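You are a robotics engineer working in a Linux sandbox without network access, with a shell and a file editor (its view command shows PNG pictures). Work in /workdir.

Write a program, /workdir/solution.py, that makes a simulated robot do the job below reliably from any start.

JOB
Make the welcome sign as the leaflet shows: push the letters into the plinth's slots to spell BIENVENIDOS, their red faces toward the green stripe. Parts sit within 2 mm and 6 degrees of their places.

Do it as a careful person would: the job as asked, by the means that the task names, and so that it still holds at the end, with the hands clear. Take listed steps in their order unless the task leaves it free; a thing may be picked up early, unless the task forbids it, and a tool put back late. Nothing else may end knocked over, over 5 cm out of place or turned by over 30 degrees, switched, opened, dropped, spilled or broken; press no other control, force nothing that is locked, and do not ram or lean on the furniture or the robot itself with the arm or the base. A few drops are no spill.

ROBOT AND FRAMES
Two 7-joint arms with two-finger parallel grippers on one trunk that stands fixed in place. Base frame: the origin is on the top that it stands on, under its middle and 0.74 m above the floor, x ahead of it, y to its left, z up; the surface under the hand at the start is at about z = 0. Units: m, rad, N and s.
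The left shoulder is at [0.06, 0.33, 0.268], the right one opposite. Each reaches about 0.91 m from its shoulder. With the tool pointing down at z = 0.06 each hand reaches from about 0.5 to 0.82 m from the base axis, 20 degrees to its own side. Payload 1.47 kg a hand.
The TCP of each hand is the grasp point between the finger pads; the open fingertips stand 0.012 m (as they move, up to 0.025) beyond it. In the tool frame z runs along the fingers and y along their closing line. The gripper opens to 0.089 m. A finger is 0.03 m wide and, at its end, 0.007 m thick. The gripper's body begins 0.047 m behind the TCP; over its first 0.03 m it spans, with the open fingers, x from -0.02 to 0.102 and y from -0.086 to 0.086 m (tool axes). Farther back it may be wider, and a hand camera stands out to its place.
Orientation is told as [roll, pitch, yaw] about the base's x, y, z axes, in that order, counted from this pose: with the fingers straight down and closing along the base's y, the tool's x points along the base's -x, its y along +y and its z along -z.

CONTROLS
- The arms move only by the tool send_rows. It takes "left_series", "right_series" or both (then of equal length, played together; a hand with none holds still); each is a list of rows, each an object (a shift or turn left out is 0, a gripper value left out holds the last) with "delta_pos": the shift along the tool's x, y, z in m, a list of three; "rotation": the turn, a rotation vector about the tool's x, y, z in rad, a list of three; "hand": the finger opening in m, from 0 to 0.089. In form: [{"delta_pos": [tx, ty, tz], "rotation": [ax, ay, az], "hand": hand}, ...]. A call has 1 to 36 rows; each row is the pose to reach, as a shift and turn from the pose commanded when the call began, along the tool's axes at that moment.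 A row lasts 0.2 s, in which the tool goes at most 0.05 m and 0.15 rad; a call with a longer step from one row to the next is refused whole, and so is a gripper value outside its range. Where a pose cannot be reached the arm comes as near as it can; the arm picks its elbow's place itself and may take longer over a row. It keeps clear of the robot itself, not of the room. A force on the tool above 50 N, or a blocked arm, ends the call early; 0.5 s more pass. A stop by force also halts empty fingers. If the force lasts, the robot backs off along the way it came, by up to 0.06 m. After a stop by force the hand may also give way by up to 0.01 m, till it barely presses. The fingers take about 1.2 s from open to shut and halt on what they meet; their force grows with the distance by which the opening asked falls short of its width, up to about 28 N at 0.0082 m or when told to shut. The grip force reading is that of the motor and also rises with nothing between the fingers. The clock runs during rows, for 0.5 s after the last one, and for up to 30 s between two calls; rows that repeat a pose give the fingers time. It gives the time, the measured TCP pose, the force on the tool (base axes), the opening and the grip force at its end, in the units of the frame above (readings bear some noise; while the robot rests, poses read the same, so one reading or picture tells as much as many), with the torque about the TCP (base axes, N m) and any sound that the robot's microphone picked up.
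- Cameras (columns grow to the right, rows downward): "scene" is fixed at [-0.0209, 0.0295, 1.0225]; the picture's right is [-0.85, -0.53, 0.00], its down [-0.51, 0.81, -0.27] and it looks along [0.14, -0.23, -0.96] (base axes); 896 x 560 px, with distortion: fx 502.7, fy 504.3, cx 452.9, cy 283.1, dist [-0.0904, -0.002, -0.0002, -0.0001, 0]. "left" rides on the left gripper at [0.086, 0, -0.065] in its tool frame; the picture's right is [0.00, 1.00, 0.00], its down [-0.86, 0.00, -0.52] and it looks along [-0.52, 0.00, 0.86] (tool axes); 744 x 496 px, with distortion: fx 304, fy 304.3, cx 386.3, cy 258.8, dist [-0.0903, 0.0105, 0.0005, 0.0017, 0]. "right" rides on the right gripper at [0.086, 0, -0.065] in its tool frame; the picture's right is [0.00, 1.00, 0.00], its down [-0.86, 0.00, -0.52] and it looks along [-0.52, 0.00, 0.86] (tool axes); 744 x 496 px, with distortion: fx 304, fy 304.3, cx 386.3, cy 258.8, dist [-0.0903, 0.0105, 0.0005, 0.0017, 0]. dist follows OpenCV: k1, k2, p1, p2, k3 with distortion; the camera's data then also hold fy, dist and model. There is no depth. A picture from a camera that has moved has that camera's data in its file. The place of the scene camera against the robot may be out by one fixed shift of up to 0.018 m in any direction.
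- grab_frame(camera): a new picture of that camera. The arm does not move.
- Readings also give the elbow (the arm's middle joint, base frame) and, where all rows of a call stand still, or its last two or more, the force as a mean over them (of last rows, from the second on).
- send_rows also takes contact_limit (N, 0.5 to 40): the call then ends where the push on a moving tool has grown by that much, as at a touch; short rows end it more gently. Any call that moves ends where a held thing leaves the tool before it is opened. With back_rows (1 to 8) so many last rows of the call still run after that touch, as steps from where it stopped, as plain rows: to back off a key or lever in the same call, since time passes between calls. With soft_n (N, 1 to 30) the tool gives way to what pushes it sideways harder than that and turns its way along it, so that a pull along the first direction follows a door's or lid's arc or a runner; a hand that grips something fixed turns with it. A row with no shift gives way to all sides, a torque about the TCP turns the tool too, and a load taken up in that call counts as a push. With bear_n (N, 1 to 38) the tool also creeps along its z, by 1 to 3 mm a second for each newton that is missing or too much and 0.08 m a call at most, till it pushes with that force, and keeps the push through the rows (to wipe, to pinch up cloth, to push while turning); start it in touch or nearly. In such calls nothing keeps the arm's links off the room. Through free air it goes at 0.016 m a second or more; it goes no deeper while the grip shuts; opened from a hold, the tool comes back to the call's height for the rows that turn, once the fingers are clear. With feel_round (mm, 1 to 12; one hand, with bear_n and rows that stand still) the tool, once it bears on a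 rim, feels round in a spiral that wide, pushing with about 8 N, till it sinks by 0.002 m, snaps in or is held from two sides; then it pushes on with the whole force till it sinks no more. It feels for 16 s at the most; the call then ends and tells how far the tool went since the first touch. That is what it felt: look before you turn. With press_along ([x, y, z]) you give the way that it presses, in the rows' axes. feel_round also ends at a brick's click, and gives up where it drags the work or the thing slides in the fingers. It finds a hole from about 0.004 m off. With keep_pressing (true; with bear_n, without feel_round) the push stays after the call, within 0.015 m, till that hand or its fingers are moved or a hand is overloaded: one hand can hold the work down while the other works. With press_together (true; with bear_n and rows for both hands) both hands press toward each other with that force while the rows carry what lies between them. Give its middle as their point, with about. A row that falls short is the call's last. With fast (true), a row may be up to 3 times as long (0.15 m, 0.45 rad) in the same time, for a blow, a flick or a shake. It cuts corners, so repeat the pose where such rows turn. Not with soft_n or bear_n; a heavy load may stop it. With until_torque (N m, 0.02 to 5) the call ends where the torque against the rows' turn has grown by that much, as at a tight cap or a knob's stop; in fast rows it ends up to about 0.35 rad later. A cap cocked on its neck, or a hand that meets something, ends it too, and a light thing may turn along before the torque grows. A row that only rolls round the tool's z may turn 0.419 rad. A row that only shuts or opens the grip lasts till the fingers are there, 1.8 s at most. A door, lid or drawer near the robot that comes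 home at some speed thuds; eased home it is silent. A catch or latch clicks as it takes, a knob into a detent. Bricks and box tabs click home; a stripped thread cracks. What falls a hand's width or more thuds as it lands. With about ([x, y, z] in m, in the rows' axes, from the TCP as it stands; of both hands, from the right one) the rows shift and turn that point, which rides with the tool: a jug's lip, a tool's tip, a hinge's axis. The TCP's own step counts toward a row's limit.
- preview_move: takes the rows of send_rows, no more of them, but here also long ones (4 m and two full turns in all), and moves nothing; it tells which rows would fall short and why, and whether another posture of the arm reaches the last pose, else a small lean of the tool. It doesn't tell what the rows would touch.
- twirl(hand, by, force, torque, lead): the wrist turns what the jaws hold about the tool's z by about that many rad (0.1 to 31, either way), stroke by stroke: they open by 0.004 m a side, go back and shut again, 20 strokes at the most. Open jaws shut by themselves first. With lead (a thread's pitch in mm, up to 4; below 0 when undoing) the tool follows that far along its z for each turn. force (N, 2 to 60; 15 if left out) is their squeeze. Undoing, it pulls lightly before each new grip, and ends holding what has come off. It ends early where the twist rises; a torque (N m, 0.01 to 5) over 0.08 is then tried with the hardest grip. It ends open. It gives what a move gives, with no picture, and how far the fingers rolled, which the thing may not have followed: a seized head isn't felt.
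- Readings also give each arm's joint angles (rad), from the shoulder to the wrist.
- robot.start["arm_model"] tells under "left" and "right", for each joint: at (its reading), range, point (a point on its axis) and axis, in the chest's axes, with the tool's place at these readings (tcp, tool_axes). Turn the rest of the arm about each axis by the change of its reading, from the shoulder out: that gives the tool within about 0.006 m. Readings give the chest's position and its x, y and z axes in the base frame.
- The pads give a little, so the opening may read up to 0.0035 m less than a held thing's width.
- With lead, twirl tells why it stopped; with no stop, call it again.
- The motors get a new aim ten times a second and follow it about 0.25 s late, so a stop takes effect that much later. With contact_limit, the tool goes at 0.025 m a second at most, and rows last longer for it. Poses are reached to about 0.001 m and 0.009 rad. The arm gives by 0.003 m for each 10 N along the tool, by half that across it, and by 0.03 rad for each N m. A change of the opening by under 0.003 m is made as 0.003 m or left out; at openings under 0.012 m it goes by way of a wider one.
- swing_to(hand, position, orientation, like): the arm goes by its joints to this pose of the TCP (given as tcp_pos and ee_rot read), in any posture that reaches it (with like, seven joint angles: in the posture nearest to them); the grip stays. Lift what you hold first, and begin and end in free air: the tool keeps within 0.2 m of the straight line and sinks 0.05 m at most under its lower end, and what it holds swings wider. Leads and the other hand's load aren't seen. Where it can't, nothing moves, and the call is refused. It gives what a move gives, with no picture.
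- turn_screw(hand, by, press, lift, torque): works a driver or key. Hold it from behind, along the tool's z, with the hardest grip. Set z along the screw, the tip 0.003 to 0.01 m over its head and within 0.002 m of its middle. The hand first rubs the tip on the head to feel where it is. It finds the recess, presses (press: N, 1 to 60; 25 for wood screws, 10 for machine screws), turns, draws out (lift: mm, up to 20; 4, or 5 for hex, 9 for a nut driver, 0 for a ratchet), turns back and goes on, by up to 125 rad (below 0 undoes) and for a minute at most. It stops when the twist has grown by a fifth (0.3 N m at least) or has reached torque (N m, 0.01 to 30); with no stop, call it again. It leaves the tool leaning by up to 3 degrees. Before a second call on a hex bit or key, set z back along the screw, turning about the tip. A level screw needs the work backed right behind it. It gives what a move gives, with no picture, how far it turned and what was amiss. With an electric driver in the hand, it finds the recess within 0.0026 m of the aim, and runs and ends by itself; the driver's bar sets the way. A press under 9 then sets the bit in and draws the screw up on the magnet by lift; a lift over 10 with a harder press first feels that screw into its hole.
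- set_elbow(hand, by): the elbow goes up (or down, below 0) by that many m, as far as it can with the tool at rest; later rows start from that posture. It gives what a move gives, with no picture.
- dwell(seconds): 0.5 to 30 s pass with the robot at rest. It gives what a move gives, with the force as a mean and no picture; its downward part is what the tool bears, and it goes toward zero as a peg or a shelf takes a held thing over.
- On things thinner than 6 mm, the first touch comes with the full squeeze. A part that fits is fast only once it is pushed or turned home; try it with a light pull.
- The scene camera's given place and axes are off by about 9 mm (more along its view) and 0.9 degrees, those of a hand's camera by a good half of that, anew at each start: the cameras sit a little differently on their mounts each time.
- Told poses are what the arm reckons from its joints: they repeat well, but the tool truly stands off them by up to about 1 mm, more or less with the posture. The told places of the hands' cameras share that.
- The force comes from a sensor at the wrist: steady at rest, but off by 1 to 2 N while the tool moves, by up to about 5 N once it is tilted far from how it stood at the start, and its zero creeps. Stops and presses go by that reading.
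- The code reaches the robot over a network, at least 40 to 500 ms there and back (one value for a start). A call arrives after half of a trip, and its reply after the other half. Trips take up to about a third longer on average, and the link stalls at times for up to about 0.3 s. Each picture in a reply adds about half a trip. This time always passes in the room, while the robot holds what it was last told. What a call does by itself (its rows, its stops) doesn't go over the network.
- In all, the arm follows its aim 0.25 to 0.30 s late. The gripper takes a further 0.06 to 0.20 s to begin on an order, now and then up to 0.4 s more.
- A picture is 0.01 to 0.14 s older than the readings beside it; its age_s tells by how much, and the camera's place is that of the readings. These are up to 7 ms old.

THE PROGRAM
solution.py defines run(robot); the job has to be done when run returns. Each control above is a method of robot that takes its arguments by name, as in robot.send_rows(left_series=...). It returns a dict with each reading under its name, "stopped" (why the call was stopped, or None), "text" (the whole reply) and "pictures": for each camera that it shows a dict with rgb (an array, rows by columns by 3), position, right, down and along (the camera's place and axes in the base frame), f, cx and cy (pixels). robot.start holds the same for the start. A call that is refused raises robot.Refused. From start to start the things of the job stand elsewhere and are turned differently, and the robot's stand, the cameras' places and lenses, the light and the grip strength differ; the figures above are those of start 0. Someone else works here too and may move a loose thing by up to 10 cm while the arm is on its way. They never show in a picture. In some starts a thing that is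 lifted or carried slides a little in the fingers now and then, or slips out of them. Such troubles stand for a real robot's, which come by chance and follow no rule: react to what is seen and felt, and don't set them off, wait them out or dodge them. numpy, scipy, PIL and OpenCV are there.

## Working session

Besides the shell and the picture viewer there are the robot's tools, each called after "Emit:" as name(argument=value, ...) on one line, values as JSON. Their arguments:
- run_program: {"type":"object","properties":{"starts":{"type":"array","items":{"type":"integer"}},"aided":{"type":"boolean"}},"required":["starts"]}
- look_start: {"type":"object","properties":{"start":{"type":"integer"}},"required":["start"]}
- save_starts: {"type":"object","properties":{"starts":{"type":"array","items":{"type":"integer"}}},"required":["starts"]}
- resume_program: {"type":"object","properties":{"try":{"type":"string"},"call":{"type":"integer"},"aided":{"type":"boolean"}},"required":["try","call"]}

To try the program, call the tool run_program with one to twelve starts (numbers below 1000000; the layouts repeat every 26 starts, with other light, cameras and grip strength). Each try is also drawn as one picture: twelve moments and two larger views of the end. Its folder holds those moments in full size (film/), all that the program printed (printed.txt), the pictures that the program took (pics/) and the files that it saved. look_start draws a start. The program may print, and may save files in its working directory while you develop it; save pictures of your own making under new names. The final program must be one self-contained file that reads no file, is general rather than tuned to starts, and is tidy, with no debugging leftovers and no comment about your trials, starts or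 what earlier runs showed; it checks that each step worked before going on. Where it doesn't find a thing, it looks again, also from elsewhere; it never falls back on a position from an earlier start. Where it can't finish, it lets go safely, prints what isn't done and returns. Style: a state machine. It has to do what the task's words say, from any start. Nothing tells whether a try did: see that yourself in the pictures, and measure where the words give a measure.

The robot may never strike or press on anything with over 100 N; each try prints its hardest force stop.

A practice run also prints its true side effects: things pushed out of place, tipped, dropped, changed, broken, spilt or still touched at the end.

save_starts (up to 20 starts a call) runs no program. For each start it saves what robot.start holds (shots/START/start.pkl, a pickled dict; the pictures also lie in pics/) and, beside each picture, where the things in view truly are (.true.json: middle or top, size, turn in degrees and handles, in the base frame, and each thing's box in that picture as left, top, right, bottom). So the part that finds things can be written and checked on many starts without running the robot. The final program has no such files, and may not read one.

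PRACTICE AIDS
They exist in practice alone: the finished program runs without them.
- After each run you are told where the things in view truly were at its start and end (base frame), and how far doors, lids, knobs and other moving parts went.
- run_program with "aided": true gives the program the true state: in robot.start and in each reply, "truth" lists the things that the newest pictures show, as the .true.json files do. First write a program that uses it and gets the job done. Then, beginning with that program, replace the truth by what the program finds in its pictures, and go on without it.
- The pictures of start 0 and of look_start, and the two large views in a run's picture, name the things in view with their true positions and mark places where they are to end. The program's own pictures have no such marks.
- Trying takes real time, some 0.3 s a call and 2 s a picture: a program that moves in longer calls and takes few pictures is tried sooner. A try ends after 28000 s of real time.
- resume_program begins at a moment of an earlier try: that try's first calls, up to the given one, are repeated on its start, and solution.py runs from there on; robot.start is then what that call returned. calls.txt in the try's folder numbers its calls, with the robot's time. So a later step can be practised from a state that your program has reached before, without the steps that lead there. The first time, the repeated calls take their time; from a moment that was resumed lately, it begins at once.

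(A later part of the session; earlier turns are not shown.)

View /tmp/w/m.png

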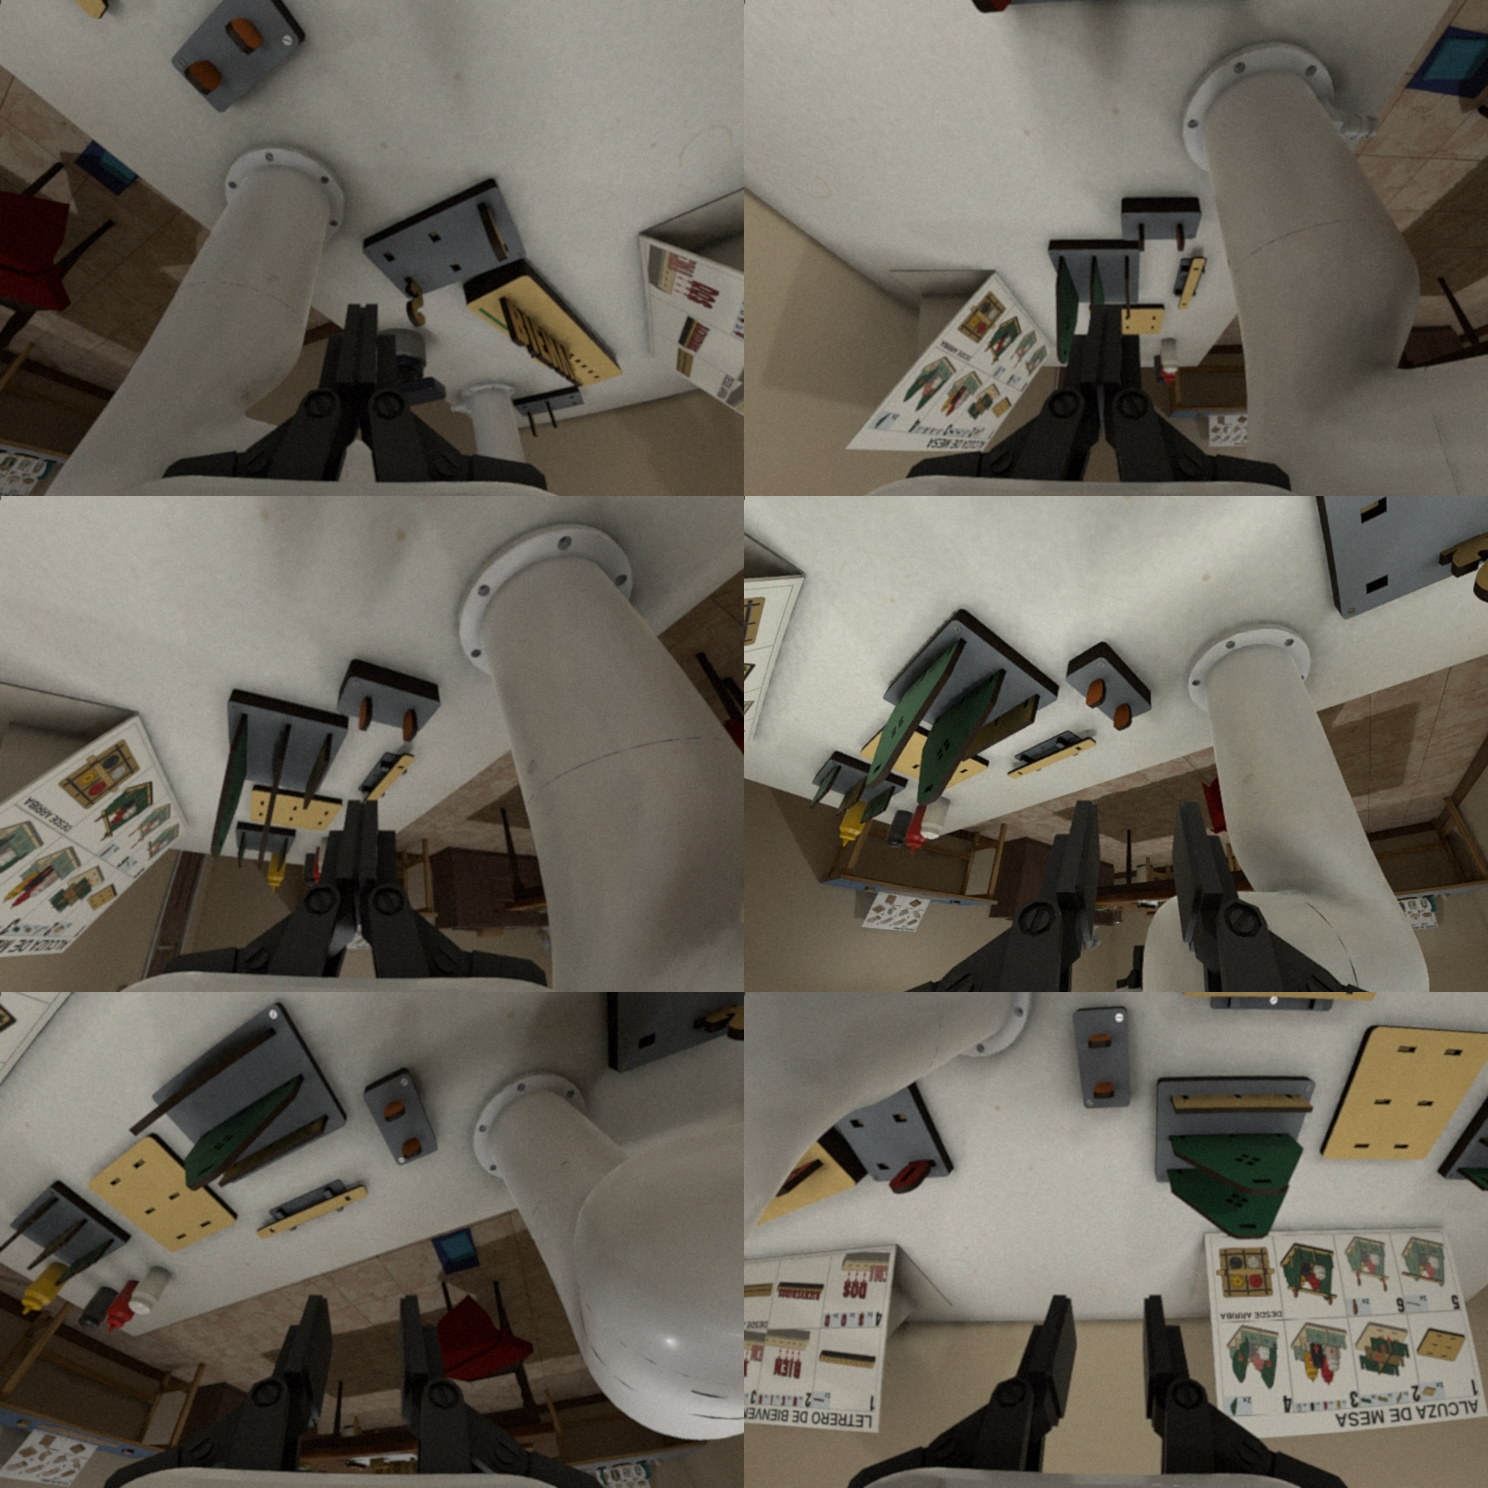

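```bash
cd /workdir; ls dev dev/src; wc -l dev/src/*; cat /tmp/sub.py; cat dev/build.sh dev/final.sh
```

```text
dev:
base.py
build.sh
crop.py
dev_samples.py
devlog.py
exp1.py
exp10.py
exp11.py
exp12.py
exp13.py
exp2.py
exp3.py
exp4.py
exp5.py
exp6.py
exp7.py
exp8.py
exp9.py
final.sh
final_v25.py
final_v34.py
glyphs.pkl
kin.py
lib.py
m1.png
m2.png
m3.png
model.py
mont.py
ovl.py
src
src_v24
src_v31
src_v34

dev/src:
a_head.py
b_kin.py
c_plan.py
d_vision.py
e_plinth.py
f1_letters.py
f2_racks.py
f3_hold.py
f4_loose.py
f5_grasps.py
g_arm.py
h_job.py
    83 dev/src/a_head.py
   147 dev/src/b_kin.py
   181 dev/src/c_plan.py
   192 dev/src/d_vision.py
   140 dev/src/e_plinth.py
    99 dev/src/f1_letters.py
    98 dev/src/f2_racks.py
   103 dev/src/f3_hold.py
   261 dev/src/f4_loose.py
   169 dev/src/f5_grasps.py
   169 dev/src/g_arm.py
   736 dev/src/h_job.py
  2378 total
def sub(path, old, new, n=1):
    path='/workdir/dev/src/'+path if '/' not in path else path
    s=open(path).read(); assert s.count(old)==n,(path,old,s.count(old)); open(path,'w').write(s.replace(old,new))
#!/bin/bash
# usage: build.sh [extra files...]  -> solution.py
cd /workdir; cat dev/src/*.py "$@" > solution.py; python3 -m py_compile solution.py
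#!/bin/bash
# builds the clean solution.py
cd /workdir; cat dev/src/*.py | grep -v '^\s*NOTE(' | sed -e :a -e '/^\n*$/{$d;N;ba' -e '}' > solution.py; python3 -m py_compile solution.py
python3 - <<'PY'
import ast,re
s=open('/workdir/solution.py').read()
for i,l in enumerate(s.split('\n'),1):
    if len(l)>120: print('long',i,len(l),l.strip()[:90])
    if l.rstrip()!=l: print('trail',i)
t=ast.parse(s)
defs=set()
for n in ast.walk(t):
    if isinstance(n,(ast.FunctionDef,ast.ClassDef)): defs.add(n.name)
    if isinstance(n,ast.Name) and isinstance(n.ctx,ast.Store): defs.add(n.id)
    if isinstance(n,ast.Attribute) and isinstance(n.ctx,ast.Store): defs.add(n.attr)
    if isinstance(n,ast.alias): defs.add(n.asname or n.name)
    if isinstance(n,ast.arg): defs.add(n.arg)
uses=set()
for n in ast.walk(t):
    if isinstance(n,ast.Name) and isinstance(n.ctx,ast.Load): uses.add(n.id)
    if isinstance(n,ast.Attribute) and isinstance(n.ctx,ast.Load): uses.add(n.attr)
print('unused',sorted(d for d in defs-uses if d.upper() not in uses))
import builtins
print('undefined',sorted(n.id for n in ast.walk(t) if isinstance(n,ast.Name) and isinstance(n.ctx,ast.Load) and n.id not in defs and not hasattr(builtins,n.id)))
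for f in ast.walk(t):
    if isinstance(f,ast.FunctionDef):
        st={n.id for n in ast.walk(f) if isinstance(n,ast.Name) and isinstance(n.ctx,ast.Store)}|{a.arg for a in f.args.args}
        ld={n.id for n in ast.walk(f) if isinstance(n,ast.Name) and isinstance(n.ctx,ast.Load)}
        if st-ld-{'_','self'}: print('unused local',f.name,st-ld-{'_','self'})
print(len(s.split('\n')),'lines')
PY
```

```bash
cd /workdir; cat dev/src/h_job.py
```

```text
# ---------------------------------------------------------------------------------------------
# The job
# ---------------------------------------------------------------------------------------------

ASIDE = 0.022                   # the plinth's top is plain this far from the slots
HOME_WITHIN = 0.0012
NEARLY_HOME = 0.004             # so deep in its slot, a letter stands by itself
SLOT_TRIES = np.array([(0.5, 0), (0.5, 0), (2, 0), (-1, 0), (0.5, 0.9), (0.5, -0.9), (3.5, 0), (-2.5, 0)]) / 1000
MOST_SETBACKS = 40
MOST_FUMBLES = 3                # with one grip; then the letter is put down and taken afresh

# Where the hands look for the plinth and the racks: the hand and the middle of its view along the bench.
LOOKOUTS = (("left", 0.15), ("right", -0.5), ("right", -0.2), ("left", -0.1), ("left", 0.3), ("right", -0.65))
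SEARCH_SPOTS = lattice((0.12, 0.32), np.arange(-0.6, 0.4, 0.22), [0]).reshape(-1, 3)


class State(Enum):
    WITHDRAW = auto()
    FIND_PLINTH = auto()
    CALIBRATE = auto()
    TAKE_STOCK = auto()
    CHOOSE = auto()
    PICK = auto()
    CARRY = auto()
    APPROACH = auto()
    GAUGE = auto()
    INSERT = auto()
    RELEASE = auto()
    PRESS = auto()
    RECOVER = auto()
    FIND_LEAFLET = auto()
    SEARCH = auto()
    GATHER = auto()
    DRAG = auto()
    HAND_OVER = auto()
    LAY_DOWN = auto()
    INSPECT = auto()
    GIVE_UP = auto()
    FINISH = auto()
    DONE = auto()


AFTER_SETBACK = {State.GIVE_UP: State.FINISH, State.FINISH: State.DONE}


# A way to take a letter from its rack: with which hand, how it is then held, from which posture, and how good that is.
Pickup = namedtuple("Pickup", "letter hand hold posture merit")


def lookout_views(y):
    return [view((x, y, 0), 0, np.radians(25), distance) for x in (0.17, 0.22, 0.27) for distance in (0.33, 0.29)]


class SignMaker:
    """The state machine.  Each state is a method of the same name that returns the next state."""

    def __init__(self, robot):
        self.cell = Cell(robot)
        self.space = self.cell.space
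        self.arm = self.cell.arms["left"]       # the arm at work
        self.plinth = None
        self.calibrated = set()
        self.racks = []
        self.stock = []                         # the letters that stand in the racks
        self.strays = []                        # those that wait on the bench
        self.empty = list(range(len(WORD)))     # the slots still to be filled, in their order
        self.vouched = set()                    # the slots whose letters were found home from close by
        self.letter = None                      # the letter that is being fetched or held
        self.hold = None                        # its pose in the tool's frame while it is held
        self.loose = False                      # whether it has come to lie somewhere on the bench
        self.pickup = None                      # how it is to be taken from its rack
        self.slid_home = False                  # whether it went into its slot easily and all the way
        self.tried = []                         # the arms and tool poses that have not got it since it came loose
        self.setbacks = 0
        self.fumbles = 0                        # the setbacks since a letter was last gripped or put home

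    def run(self):
        state = State.WITHDRAW
        while state is not State.DONE:
            if self.setbacks > MOST_SETBACKS and state not in (State.GIVE_UP, State.FINISH):
                state = State.GIVE_UP
            self.space.variety = 0.003 * min(self.fumbles, 3)
            try:
                NOTE("==", state.name)
                state = getattr(self, state.name.lower())()
            except (Setback, ValueError, IndexError, cv2.error) as setback:
                self.note_setback(f"{state.name}: {setback}")
                state = AFTER_SETBACK.get(state, State.RECOVER)

    # ----- Helpers -----

    def note_setback(self, what):
        print(what)
        self.setbacks += 1
        self.fumbles += 1

    def engage(self, hand):
        """Gives the bench to one arm."""
        self.arm = self.cell.arms[hand]
        self.arm.other.park()
        return self.arm

    def slot(self):
        """The pose of the next letter when it is home."""
        return seat(self.plinth, SLOT_X[self.empty[0]])

    def outward(self):
        """The direction across the plinth, away from the robot."""
        return self.plinth[:3, 1] * np.sign(self.plinth[0, 1])

    def beside_slot(self, height, hold=None):
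        """The tool's pose with the letter this high over its slot, and off it on the far side."""
        return shifted(self.slot(), ASIDE * self.outward() + height * UP) @ inverse(self.hold if hold is None else hold)

    def putting_postures(self, hand, hold):
        aside, home = self.beside_slot(TAB_LENGTH, hold), self.slot() @ inverse(hold)
        return self.space.working_postures(hand, (hovering(aside), aside, home), PARKED, gap=THICKNESS)

    def holds_letter(self):
        return self.arm.gap > THICKNESS - 0.004

    def placed(self):
        """The letters that are home, by their slots."""
        return {slot: Letter(GLYPHS[name], seat(self.plinth, SLOT_X[slot]))
                for slot, name in enumerate(WORD) if slot not in self.empty}

    def boxes(self, leaflet=True):
        """What is known to stand on the bench."""
        letters = [letter_box(*letter) for letter in self.stock + self.strays + list(self.placed().values())]
        return fixture_boxes(self.plinth, self.racks) + letters + [easel_box(self.space.easel)] * leaflet

    def take(self, hold, place):
        """Notes that the working hand has gripped the letter at this place, about as intended."""
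        self.hold = slipped(hold, slide_between(hold, inverse(self.arm.tool) @ place))
        self.loose, self.tried, self.fumbles = False, [], 0

    def let_go(self):
        """Notes that the letter is no longer held and has to be looked for under the hand."""
        self.letter = self.letter._replace(place=self.arm.tool @ self.hold)
        self.hold, self.loose = None, True

    def note_home(self):
        """Notes that the letter stands in its slot, and returns the slot's number."""
        self.loose, self.tried, self.fumbles = False, [], 0
        return self.empty.pop(0)

    def part_hands(self):
        """Takes the idle hand away from a hand-over."""
        idle = self.arm.other
        if apart(idle.tool, self.arm.tool)[0] < STAND_OFF:
            idle.grip(max(idle.gap + 0.016, OPENING))
            idle.go(backed(idle.aim, STAND_OFF))
            idle.grip(OPENING)
        idle.park()

    def note_plinth(self, plinth):
        self.plinth = plinth
        corners = apply(plinth, [(*corner, 0) for corner in rectangle(0, 0, PLINTH_LENGTH, PLINTH_WIDTH)])
        self.space.far_side = max(self.space.far_side, corners[:, 0].max())

    # ----- Survey -----

    def withdraw(self):
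        """Half shuts the hands, and brings one that is over the leaflet up and back toward its shoulder."""
        for arm in self.cell.arms.values():
            arm.grip(OPENING)
            too_far = arm.tool[0, 3] - 0.3
            if too_far > 0:
                arm.go(raised(arm.aim, max(0.36 - arm.aim[2, 3], 0)))
                homeward = (link_frames(arm.hand, arm.joints)[0, 0, :3, 3] - arm.aim[:3, 3]) * (1, 1, 0)
                arm.go(shifted(arm.aim, homeward * too_far / -homeward[0] - 0.03 * UP))
        return State.FIND_PLINTH

    def find_plinth(self):
        """Looks along the bench for the plinth; with a letter in a hand, by that hand's camera alone."""
        for hand, y in LOOKOUTS:
            arm = self.engage(hand) if self.hold is None else self.arm
            picture = arm.look_from(lookout_views(y))
            found = picture and guess_plinth([picture], self.empty)
            if found is not None:
                self.note_plinth(found)
                return State.CALIBRATE if self.hold is None else State.CARRY
        raise Setback("the plinth is not to be seen")

    def calibrate(self):
        """Finds how each hand's camera truly sits, by looking at the plinth from several sides."""
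        for hand in ("right", "left"):
            if hand in self.calibrated:
                continue
            arm, pictures = self.engage(hand), []
            nearer = np.sign(self.plinth[1, 0]) * (0.09 if hand == "left" else 0.02)
            spots = apply(self.plinth, [(nearer + x, 0, 0) for x in np.linspace(-0.06, 0.06, 4)])
            for heading in np.radians((0, 90, 180, -90)):
                spots = spots[::-1]
                picture = len(pictures) < 3 and arm.look_from(view(spot, heading) for spot in spots)
                if picture:
                    pictures.append(picture)
            result = len(pictures) > 1 and calibrate(pictures, arm.gap, self.empty)
            if not result:
                raise Setback(f"the {hand} camera's pictures of the plinth do not agree")
            arm.mount, self.plinth = result
            NOTE("mount", arm.mount[:3, 3], turn_of(arm.mount), self.plinth[:2, 3])
            self.calibrated.add(hand)
        return State.TAKE_STOCK

    def take_stock(self):
        """Finds the racks and reads their letters: from the robot's side, and if some are missing from the far side."""
        wanted = [WORD[slot] for slot in self.empty]
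        for far_side in (False, True):
            readings = []
            for hand, y in LOOKOUTS:
                picture = self.engage(hand).look_from(lookout_views(y))
                for rack in guess_racks(picture) if picture else ():
                    if all(apart(rack, reading.place)[0] > 0.06 for reading in readings):
                        readings += self.read_rack(rack, picture, far_side)
                self.stock = spell(readings, wanted)
                if len(self.stock) == len(wanted):
                    return State.CHOOSE
        self.note_setback("Not all letters are to be seen in the racks.")
        return State.CHOOSE

    def read_rack(self, rack, first_picture, far_side):
        """The readings of a rack's slots from closer by; none if it is no rack with letters."""
        if rack[0, 1] < 0:
            rack = rack @ HALF_TURN
        heading = np.arctan2(rack[1, 1], rack[0, 1])
        middle = rack[:3, 3] + LETTER_HEIGHT / 2 * UP
        pictures = [first_picture]
        for turn, slant, back in ((0, 35, 0), (0, 45, 0.03)) + ((np.pi, 35, 0),) * far_side:
            pictures.append(self.arm.look_from(
                view(middle - back * rack[:3, 1], heading + turn + aside, np.radians(slant - less), distance)
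                for less in (0, 7, 14) for aside in (0, -0.3, 0.3) for distance in (0.23, 0.26)))
        pictures = [picture for picture in pictures if picture]
        rack = fit_rack(pictures, rack, 0.01) if len(pictures) > 1 else None
        if rack is None:
            return []
        readings = [read_slot(pictures, seat(rack, x, y)) for x, y in RACK_SLOTS]
        NOTE("rack", rack[:2, 3], *["%s %.2f %.2f" % (list(GLYPHS)[r.likeness.argmax()], r.likeness.max(), np.diff(np.sort(r.likeness))[-1]) for r in readings])
        if max(reading.likeness.max() for reading in readings) < LEGIBLE:
            return []
        self.racks = [known for known in self.racks if apart(known, rack)[0] > 0.1] + [rack]
        return readings

    # ----- One letter -----

    def pickups(self, letters):
        """The ways to take one of these letters that suit both its rack and its slot."""
        for arm, lean in product(self.cell.arms.values(), LEANS):
            hold = usual_hold(letters[0].glyph, lean)
            puts, put_room = self.putting_postures(arm.hand, hold)
            for letter in letters if len(puts) else ():
                grasp = letter.place @ inverse(hold)
                picks, pick_room = self.space.working_postures(arm.hand, (hovering(grasp), grasp), PARKED, WHOLE_HAND)
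                if len(picks):
                    onward = (self.space.merit(put_room) - detour(picks[:, None], puts)).max(axis=1)
                    merit = self.space.merit(pick_room) + onward - detour(picks, arm.joints) / 2 - 0.025 * abs(lean)
                    yield Pickup(letter, arm.hand, hold, picks[merit.argmax()], merit.max())

    def choose(self):
        """Settles on the best way to fetch the next letter; after setbacks, on the next best ones in turn."""
        if not self.empty:
            return State.INSPECT
        glyph = GLYPHS[WORD[self.empty[0]]]
        letters = [letter for letter in self.stock if letter.glyph is glyph]
        if not letters:
            self.letter = next((stray for stray in self.strays if stray.glyph is glyph), Letter(glyph, self.slot()))
            self.strays, self.loose = [stray for stray in self.strays if stray is not self.letter], True
            return State.FIND_LEAFLET
        options = sorted(self.pickups(letters), key=lambda pickup: -pickup.merit)
        if not options:
            self.stock = [letter for letter in self.stock if letter is not letters[0]]
            self.letter, self.loose = letters[0], True
            raise Setback(f"no arm can bring the {glyph.name} to its slot in one go")
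        self.pickup = options[self.fumbles % len(options)]
        self.letter = self.pickup.letter
        NOTE("choose", glyph.name, self.fumbles, [(o.hand[0], round(slide_between(usual_hold(glyph), o.hold)[2] * 57.3), round(o.merit * 1000)) for o in options[:6]])
        self.engage(self.pickup.hand)
        return State.PICK

    def pick(self):
        arm, (glyph, place), hold = self.arm, self.letter, self.pickup.hold
        arm.travel(self.pickup.posture)
        arm.grip(OPENING)
        rack = min(self.racks, key=lambda known: apart(known, place)[0])
        seen = fit_rack([arm.look()], rack, 0.0015)
        if seen is not None:
            place = seen @ inverse(rack) @ place
        elif not self.fumbles:
            raise Setback("the rack is not where it was")
        grasp = place @ inverse(hold)
        arm.go(raised(grasp, 0.04))
        arm.go(grasp, 0.01, contact_limit=8)
        arm.grip(0.0)
        if not self.holds_letter():
            raise Setback(f"the {glyph.name} is not in the fingers")
        self.stock = [letter for letter in self.stock if letter is not self.letter]
        self.take(hold, place)
        arm.go(raised(grasp, 0.02), 0.005)
        arm.go(hovering(grasp))
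        return State.CARRY

    def carry(self):
        arm = self.arm
        joints = arm.best_of(*self.putting_postures(arm.hand, self.hold))
        if joints is None:
            raise Setback(f"the {arm.hand} arm does not reach the slot")
        arm.travel(joints)
        return State.APPROACH

    def plinth_picture(self):
        """A picture from where the hand is, by which the plinth's pose is made exact; None if it is not there."""
        picture = self.arm.look()
        seen = fit_plinth(picture, self.plinth, self.empty)
        if seen is None:
< truncated lines 315-455 >
...hand, self.arm.other.hand):
            arm = self.engage(hand)
            heading = np.arctan2(-arm.tool[1, 0], -arm.tool[0, 0])
            for turn in np.arange(count) * 2 * np.pi / count:
                picture = arm.look_from(
                    view(spot, heading + turn + aside, slant + lean, distance + more) for more, lean, aside
                    in product((0, 0.05), (0, -0.2, 0.2), (0, -0.4, 0.4, -0.8, 0.8)))
                if picture:
                    evidences.append(Evidence(picture, self.boxes(), arm.gap))
            if len(evidences) > 1:
                break
        return evidences

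    def is_lost_letter(self, found, evidences):
        """Whether the pictures bear out a find, and do not clearly speak for another letter."""
        rivals = (locate(evidences, glyph, apply(found.place, LETTER_MIDDLE), self.space.rng)
                  for glyph in GLYPHS.values() if glyph is not self.letter.glyph)
        return found.votes > 100 and found.denied < 0.2 and all(rival.votes < 1.1 * found.votes for rival in rivals)

    def search(self):
        """Looks for the loose letter where it was last known to be, then all over the bench."""
        glyph, last = self.letter.glyph, apply(self.letter.place, LETTER_MIDDLE) * (1, 1, 0)
        for spot in [last] + sorted(SEARCH_SPOTS, key=lambda other: np.linalg.norm(other - last)):
            evidences = self.look_around(spot, 2, CLEAR_SIGHT, 0.29)
            for likely in likely_spots(evidences, spot, 0.25):
                found = locate(evidences, glyph, likely, self.space.rng)
                NOTE("rough", likely, apply(found.place, LETTER_MIDDLE), found[1:])
                if found.votes < 40 or found.denied > 0.3:
                    continue
                middle = apply(found.place, LETTER_MIDDLE)
                closer = self.look_around(middle, 3, np.radians(30), 0.22)
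                found = locate(closer + evidences, glyph, middle, self.space.rng)
                NOTE("close", len(closer), apply(found.place, LETTER_MIDDLE), found[1:], np.round(found.place[2, :3], 2))
                if self.is_lost_letter(found, closer + evidences):
                    self.letter = Letter(glyph, levelled(found.place))
                    distance, angle = apart(self.slot(), found.place)
                    if distance > 0.002 or angle > np.radians(6):
                        return State.GATHER
                    self.vouched.add(self.note_home())
                    return State.CHOOSE
        print(f"The {glyph.name} is nowhere to be seen.")
        return State.GIVE_UP

    def was_tried(self, arm, tool):
        return any(arm is other and np.less(apart(tool, before), (0.02, 0.4)).all() for other, before in self.tried)

    def plan_gathering(self, glyph, place):
        """The best grasp of a loose letter, with the arm, its posture and the state that follows; or None."""
        puts = {hand: len(self.putting_postures(hand, usual_hold(glyph))[0]) > 0 for hand in HANDS}
        options = []
        for grasp in clear_grasps(glyph, place, self.boxes()):
            usual, passable = is_usual(grasp.hold, glyph), can_hand_over(grasp.hold, glyph)
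            for arm in self.cell.arms.values():
                if usual and puts[arm.hand]:
                    bonus, onward = 0.02, State.CARRY
                elif passable and puts[arm.other.hand]:
                    bonus, onward = 0.01, State.HAND_OVER
                else:
                    bonus, onward = 0, State.LAY_DOWN
                options.append((grasp.worth + bonus + 0.001 * (arm is self.arm), grasp, arm, onward))
        best, plan = -np.inf, None
        for worth, grasp, arm, onward in sorted(options, key=lambda option: -option[0]):
            tool = place @ inverse(grasp.hold)
            if worth + ROOMY <= best or self.was_tried(arm, tool):
                continue
            near = shifted(tool, -0.03 * grasp.way)
            starts, clearances = self.space.working_postures(arm.hand, (hovering(near), near, tool), PARKED,
                                                             WHOLE_HAND, grasp.opening)
            if len(starts) and worth + min(clearances.max(), ROOMY) > best:
                best = worth + min(clearances.max(), ROOMY)
                plan = grasp, arm, arm.best_of(starts, clearances), onward
        return plan

    def gather(self):
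        """Picks the loose letter up, however it lies."""
        glyph, place = self.letter
        plan = self.plan_gathering(glyph, place)
        if plan is None:
            return State.DRAG
        grasp, arm, joints, onward = plan
        tool = place @ inverse(grasp.hold)
        near = shifted(tool, -0.03 * grasp.way)
        NOTE("gather", arm.hand, onward.name, grasp[1:], apply(inverse(grasp.hold), 0.024 * UP) * 1000, grasp.hold[2, :3])
        self.tried.append((arm, tool))
        self.engage(arm.hand).travel(joints)
        arm.grip(grasp.opening)
        arm.go(near, contact_limit=8)
        arm.reach(tool, 0.004, contact_limit=4)
        if apart(arm.tool, tool)[0] > 0.004:
            raise Setback(f"the fingers do not get round the {glyph.name}")
        arm.grip(0.0)
        if abs(arm.gap - grasp.width) > 0.0045:
            raise Setback(f"the {glyph.name} is not in the fingers")
        self.take(grasp.hold, place)
        arm.go(near, 0.006)
        arm.go(hovering(near))
        return onward

    def possible_drags(self):
        """The ways to drag the loose letter, each as the arm, its posture, the tool's pose and the shift."""
        boxes, hand = self.boxes(), hull_points(gripper_boxes(np.eye(4), 0))
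        presses = [(arm, tool) for tool in pressing_tools(*self.letter) for arm in self.cell.arms.values()
                   if not self.was_tried(arm, tool) and box_distance(apply(tool, hand), boxes).min() > LEAST_ROOM
                   and len(self.space.working_postures(arm.hand, (hovering(tool), tool), PARKED, WHOLE_HAND)[0])]
        for shift in dragging_shifts(*self.letter, boxes):
            for arm, tool in presses:
                if passes(apply(tool, hand), shift, boxes, LEAST_ROOM):
                    way = (hovering(tool), tool, shifted(tool, shift), hovering(shifted(tool, shift)))
                    starts, clearances = self.space.working_postures(arm.hand, way, PARKED, WHOLE_HAND)
                    joints = arm.best_of(starts, clearances - 0.003)
                    if joints is not None:
                        yield arm, joints, tool, shift
                        break

    def plan_dragging(self):
        """A drag after which the loose letter can be gripped, or else the one that promises most; or None."""
        (glyph, place), drags = self.letter, list(islice(self.possible_drags(), 8))
        freeing = (drag for drag in drags if self.plan_gathering(glyph, shifted(place, drag[-1])))
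        return next(freeing, drags[0] if drags else None)

    def drag(self):
        """Draws a letter that cannot be gripped where it lies into the open, under the fingertips."""
        glyph, place = self.letter
        plan = self.plan_dragging()
        if plan is None and self.tried:
            self.tried = []
            return State.GATHER
        if plan is None:
            print(f"No hand can get at the {glyph.name}.")
            return State.GIVE_UP
        self.note_setback(f"The {glyph.name} has to be drawn into the open.")
        arm, joints, tool, shift = plan
        NOTE("drag", arm.hand, tool[:3, 3], tool[:3, 2], shift)
        self.tried.append((arm, tool))
        self.engage(arm.hand).travel(joints)
        arm.grip(0.0)
        arm.go(raised(tool, 0.012), contact_limit=8)
        if arm.reach(raised(tool, -0.006), 0.001, contact_limit=3):
            raise Setback(f"the fingertips did not meet the {glyph.name}")
        arm.reach(raised(arm.aim, -0.0015))
        arm.reach(shifted(arm.aim, shift), 0.005, contact_limit=10)
        self.letter = Letter(glyph, shifted(place, (arm.tool[:3, 3] - tool[:3, 3]) * (1, 1, 0)))
        arm.rise(HOVER_HEIGHT)
        arm.grip(OPENING)
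        return State.SEARCH

    def taking_postures(self, place, giver):
        """The idle arm's postures from which it can go in and take a letter from the giver's posture."""
        hand, tool = self.arm.other.hand, place @ inverse(usual_hold(self.letter.glyph))
        starts, clearances = self.space.working_postures(hand, (backed(tool, STAND_OFF), tool), None)
        return starts, np.minimum(clearances, self.space.clearance(hand, starts, giver)) if len(starts) else clearances

    def plan_meeting(self):
        """The posture in which the working arm holds the letter out to the other one; or None."""
        for place in meeting_places(self.arm.hand, self.hold):
            tool = place @ inverse(self.hold)
            starts, clearances = self.space.working_postures(self.arm.hand, (tool, backed(tool, STAND_OFF)), PARKED, 0)
            joints = self.arm.best_of(starts, clearances - 0.01)
            if joints is not None and (self.taking_postures(place, joints)[1] > 0.012).any():
                return joints
        return None

    def hand_over(self):
        """Holds the letter out by its foot, so that the other hand can take it the usual way."""
        giver, taker, glyph = self.arm, self.arm.other, self.letter.glyph
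        joints = self.plan_meeting()
        if joints is None:
            raise Setback("the hands cannot meet")
        giver.travel(joints)
        evidence = Evidence(giver.look(), self.boxes(), giver.gap)
        expected = np.tile(giver.tool @ self.hold, (12, 1, 1))
        found = settle([evidence], glyph, expected, HELD_STAGES, self.space.rng, giver.tool)
        NOTE("held", found[1:], (inverse(giver.tool @ self.hold) @ found.place)[:3, 3] * 1000, np.degrees(turn_of(inverse(giver.tool @ self.hold) @ found.place)), apply(found.place, LETTER_MIDDLE))
        if found.denied > 0.25 or not can_hand_over(inverse(giver.tool) @ found.place, glyph):
            raise Setback(f"the {glyph.name} sits badly in the fingers")
        self.hold, hold = inverse(giver.tool) @ found.place, usual_hold(glyph)
        joints = taker.best_of(*self.taking_postures(found.place, giver.joints))
        if joints is None:
            raise Setback("the hands cannot meet")
        tool = found.place @ inverse(hold)
        taker.travel(joints)
        taker.grip(OPENING)
        taker.go(backed(tool, 0.05))
        taker.go(tool, 0.008, contact_limit=5)
        taker.grip(0.0)
        if abs(taker.gap - THICKNESS) > 0.003:
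            raise Setback(f"the {taker.hand} hand did not get the {glyph.name}")
        self.arm = taker
        self.take(hold, found.place)
        self.part_hands()
        return State.CARRY

    def plan_laying(self):
        """The tool's pose that sets the held letter down, and the posture over it."""
        arm, options = self.arm, []
        for tool in laying_tools(self.letter.glyph, self.hold, arm.gap, self.boxes()):
            way = (hovering(tool), tool, backed(tool, 0.05), hovering(backed(tool, 0.05)))
            starts, clearances = self.space.working_postures(arm.hand, way, PARKED, WHOLE_HAND)
            if (clearances > 0.006).any():
                merit = arm.merit(starts, clearances - 0.006) - 0.0002 * len(options)
                options.append((merit.max(), tool, starts[merit.argmax()]))
                if len(options) > 3:
                    break
        if not options:
            raise Setback("there is no free place on the bench")
        return max(options, key=lambda option: option[0])[1:]

    def set_down(self):
        arm, (tool, joints) = self.arm, self.plan_laying()
        arm.travel(joints)
        arm.go(raised(tool, 0.035))
        arm.reach(raised(tool, -0.008), 0.003, contact_limit=3)
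        arm.go(raised(arm.aim, 0.001))
        arm.grip(min(arm.gap + 0.016, WIDEST))
        self.let_go()
        arm.go(backed(arm.aim, 0.05), 0.01)
        arm.rise(HOVER_HEIGHT)
        arm.grip(OPENING)

    def lay_down(self):
        """Puts a letter down, to pick it up afresh.  If it kept failing, another one may be lying in its way."""
        hindered = self.fumbles >= MOST_FUMBLES
        self.note_setback(f"The {self.letter.glyph.name} has to be put down and gripped afresh.")
        self.set_down()
        return State.INSPECT if hindered else State.FIND_LEAFLET

    # ----- The end -----

    def face_picture(self, place):
        """A picture of the red side of a place on the plinth, with the plinth's pose in it; or None."""
        heading = np.arctan2(place[1, 1], place[0, 1])
        views = [view(apply(place, LETTER_MIDDLE), heading + aside, np.radians(slant), distance)
                 for aside, slant, distance in product((0, -0.4, 0.4), (45, 38, 30), (0.23, 0.2, 0.26))]
        for hand in (self.arm.hand, self.arm.other.hand):
            picture = self.engage(hand).look_from(views)
            if picture:
                seen = fit_plinth(picture, self.plinth, self.empty)
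                return picture, guess_plinth([picture], self.empty) if seen is None else seen
        return None, None

    def inspect(self):
        """Looks at the red side of the sign.  A letter that is not seen to be home is treated as a lost one."""
        doubtful = [slot for slot in self.placed() if slot not in self.vouched]
        for slot in sorted(doubtful, key=lambda other: abs(SLOT_X[other])):
            if slot not in doubtful:
                continue
            picture, plinth = self.face_picture(self.placed()[slot].place)
            if plinth is not None:
                self.note_plinth(plinth)
                doubtful = [other for other in doubtful if not stands_at(picture, *self.placed()[other])]
            if slot in doubtful:
                self.strays += [self.letter] if self.loose else []
                self.letter, self.loose, self.tried = self.placed()[slot], True, []
                self.empty.insert(0, slot)
                raise Setback(f"the {WORD[slot]} is not seen to be home")
        if self.empty:
            return State.FIND_LEAFLET
        print("The sign is done.")
        return State.FINISH

    def give_up(self):
        """Tells what is not done, and puts down what the hand holds."""
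        missing = ", ".join(f"the {WORD[slot]} in slot {slot + 1}" for slot in self.empty)
        print("Not done:", missing or "the last look at the sign")
        self.clear_hands()
        if self.hold is not None:
            self.set_down()
        return State.FINISH

    def finish(self):
        """Brings both hands clear."""
        if self.hold is not None:
            self.arm.reach(raised(self.arm.aim, -self.arm.aim[2, 3]), 0.006, contact_limit=3)
            self.arm.grip(min(self.arm.gap + 0.016, WIDEST))
        self.arm.rise(HOVER_HEIGHT)
        for arm in (self.arm, self.arm.other):
            arm.park()
        return State.DONE


def run(robot):
    SignMaker(robot).run()
```

```bash
cd /workdir; sed -n 310,460p dev/src/h_job.py
```

```text
    def plinth_picture(self):
        """A picture from where the hand is, by which the plinth's pose is made exact; None if it is not there."""
        picture = self.arm.look()
        seen = fit_plinth(picture, self.plinth, self.empty)
        if seen is None:
            self.note_setback("The plinth is not where it was.")
            self.arm.rise(HOVER_HEIGHT)
            return None
        self.plinth = seen
        return picture

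    def approach(self):
        """Looks from over the plinth where it is and how far the letter has sagged, and goes down beside the slot."""
        self.arm.go(self.beside_slot(0.09), contact_limit=8)
        picture = self.plinth_picture()
        if picture is None:
            return State.FIND_PLINTH
        sag = slide_between(self.hold, estimate_hold(picture, self.hold, self.letter.glyph))[1]
        NOTE("spread", np.round(outline_spread(picture, self.hold, self.letter.glyph) * 125, 1), "sag", round(sag * 1000, 1))
        if not self.arm.reach(self.beside_slot(TAB_LENGTH + 0.005 + max(sag, 0)), contact_limit=4):
            self.arm.go(raised(self.arm.aim, 0.005))
        return State.GAUGE

    def gauge(self):
        """Rests the tab on the plinth beside the slot, to feel and see how the letter sits in the fingers."""
        arm, glyph = self.arm, self.letter.glyph
        if arm.reach(self.beside_slot(TAB_LENGTH - 0.008), 0.001, contact_limit=3) or not self.holds_letter():
            raise Setback("the tab did not touch the plinth")
        picture = self.plinth_picture()
        if picture is None:
            return State.FIND_PLINTH
        NOTE("spread", np.round(outline_spread(picture, self.hold, glyph) * 125, 1))
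        self.hold = estimate_hold(picture, self.hold, glyph, resting=True)
        NOTE("hold", slide_between(usual_hold(glyph), self.hold) * (1000, 1000, 57))
        if abs(slide_between(usual_hold(glyph), self.hold)[2]) > MOST_TILT:
            raise Setback(f"the {glyph.name} has turned in the fingers")
        arm.go(self.beside_slot(TAB_LENGTH + 0.008))
        return State.INSERT

    def shortfall(self):
        """How far the held letter is above home."""
        return (self.arm.tool @ self.hold)[2, 3] - self.slot()[2, 3]

    def push_letter(self, force):
        """Pushes the held letter toward its tab, giving way to the sides."""
        self.arm.bear(force, soft_n=2, press_along=(-self.hold[:3, 2]).tolist())

    def insert(self):
        """Feels for the slot with the tab, a little to each side if need be, and pushes the letter home."""
        arm, touches = self.arm, [TAB_LENGTH - 0.0008]
        for offset in SLOT_TRIES:
            home, rim = self.slot() @ pose((*offset, 0)) @ inverse(self.hold), np.median(touches)
            arm.go(raised(home, TAB_LENGTH + 0.008), contact_limit=4)
            arm.reach(raised(home, -0.002), 0.002, contact_limit=5)
            NOTE("short", round(self.shortfall() * 1000, 1), apply(inverse(self.slot()) @ arm.tool @ self.hold, (0, 0, -0.012))[:2] * 1000)
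            touches.append(self.shortfall())
            if self.shortfall() < rim - 0.0007:     # pushed against the rim, the letter would turn in the fingers
                self.push_letter(10)
            if self.shortfall() < rim - 0.0025:
                break
            arm.rise(arm.tool[2, 3] + 0.009)
        else:
            raise Setback(f"the {self.letter.glyph.name} does not enter its slot")
        self.slid_home = len(touches) <= 3 and abs(self.shortfall()) < HOME_WITHIN
        for force in (15, 20):
            if self.shortfall() > HOME_WITHIN:
                self.push_letter(force)
        NOTE("seated", round(self.shortfall() * 1000, 1), apply(inverse(self.slot()) @ arm.tool @ self.hold, (0, 0, -0.006))[:2] * 1000)
        if not -2 * HOME_WITHIN < self.shortfall() < NEARLY_HOME or not self.holds_letter():
            raise Setback(f"the {self.letter.glyph.name} does not go home")
        return State.RELEASE

    def release(self):
        """Lets go.  Close to a column of the robot, the fingers open only a little and the hand edges away from it."""
        arm = self.arm
        way_up = np.vstack((arm.joints, follow(arm.hand, arm.joints, hovering(arm.tool))))
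        cramped = self.space.clearance(arm.hand, way_up, arm.other.joints, FINGERS).min() < ROOMY
        arm.grip(NARROW_OPENING if cramped else OPENING)
        self.let_go()
        if self.slid_home:
            self.note_home()
        if cramped:
            arm.reach(shifted(arm.aim, 0.0015 * self.outward()), contact_limit=4)
            arm.reach(raised(arm.aim, WORK_HEIGHT + 0.038 - arm.aim[2, 3]), 0.01, contact_limit=8)
            if arm.tool[2, 3] > WORK_HEIGHT + 0.03:
                arm.reach(shifted(arm.aim, ASIDE * self.outward()), contact_limit=8)
        arm.rise(HOVER_HEIGHT)
        return State.CHOOSE if self.slid_home else State.PRESS

    def press(self):
        """Presses on the top of a letter that may not be quite home, and feels how high it stands."""
        arm, glyph = self.arm, self.letter.glyph
        home = raised(self.slot() @ inverse(usual_hold(glyph)), LETTER_HEIGHT - GRIP_HEIGHT + fingertip(0))
        arm.grip(0.0)
        arm.go(raised(home, 0.012), contact_limit=8)
        if not arm.reach(raised(home, -0.003), 0.001, contact_limit=4):
            arm.bear(12)
        NOTE("pressed", (arm.tool[2, 3] - home[2, 3]) * 1000)
        if abs(arm.tool[2, 3] - home[2, 3]) > HOME_WITHIN:
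            raise Setback(f"the {glyph.name} does not stand home")
        self.note_home()
        arm.rise(HOVER_HEIGHT)
        return State.CHOOSE

    # ----- After a setback -----

    def clear_hands(self):
        """Brings the hands up and apart, wherever a step has left them."""
        arm = self.arm
        if self.hold is not None and not self.holds_letter():
            self.let_go()
        if self.hold is None:
            arm.grip(np.clip(arm.gap + 0.006, NARROW_OPENING, WIDEST).item())
        self.part_hands()
        arm.rise(HOVER_HEIGHT)

    def recover(self):
        """Goes on from what the working hand holds."""
        self.clear_hands()
        if self.hold is not None:
            hopeful = is_usual(self.hold, self.letter.glyph) and self.fumbles < MOST_FUMBLES
            return State.CARRY if hopeful else State.LAY_DOWN
        self.arm.grip(OPENING)
        if self.loose:
            return State.FIND_LEAFLET
        return State.FIND_PLINTH if self.empty else State.INSPECT

    def find_leaflet(self):
        """Finds where the leaflet truly stands, so that the hands may search and work beside it."""
        if self.space.leaflet is None:
            ahead = np.array([self.space.far_side + 0.17, self.plinth[1, 3], 0.15])
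            evidences = []
            for heading in np.radians((30, 0, -30))[::1 if self.arm.tool[1, 3] < ahead[1] else -1]:
                picture = self.arm.look_from(
                    view(ahead, heading + aside, np.radians(slant), distance)
                    for slant, aside, distance in product((50, 40, 30), (0, -0.15, 0.15), (0.3, 0.34, 0.26)))
                if picture:
                    evidences.append(Evidence(picture, self.boxes(leaflet=False), self.arm.gap))
            if len(evidences) > 1:
                self.space.leaflet = find_leaflet(evidences, pose((ahead[0] - 0.08, ahead[1], 0), -np.pi / 2 * UP))
        return State.SEARCH

    def look_around(self, spot, count, slant, distance):
        """The evidence of so many pictures of a spot, each from another side."""
        evidences = []
        for hand in (self.arm.hand, self.arm.other.hand):
            arm = self.engage(hand)
            heading = np.arctan2(-arm.tool[1, 0], -arm.tool[0, 0])
            for turn in np.arange(count) * 2 * np.pi / count:
                picture = arm.look_from(
                    view(spot, heading + turn + aside, slant + lean, distance + more) for more, lean, aside
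```

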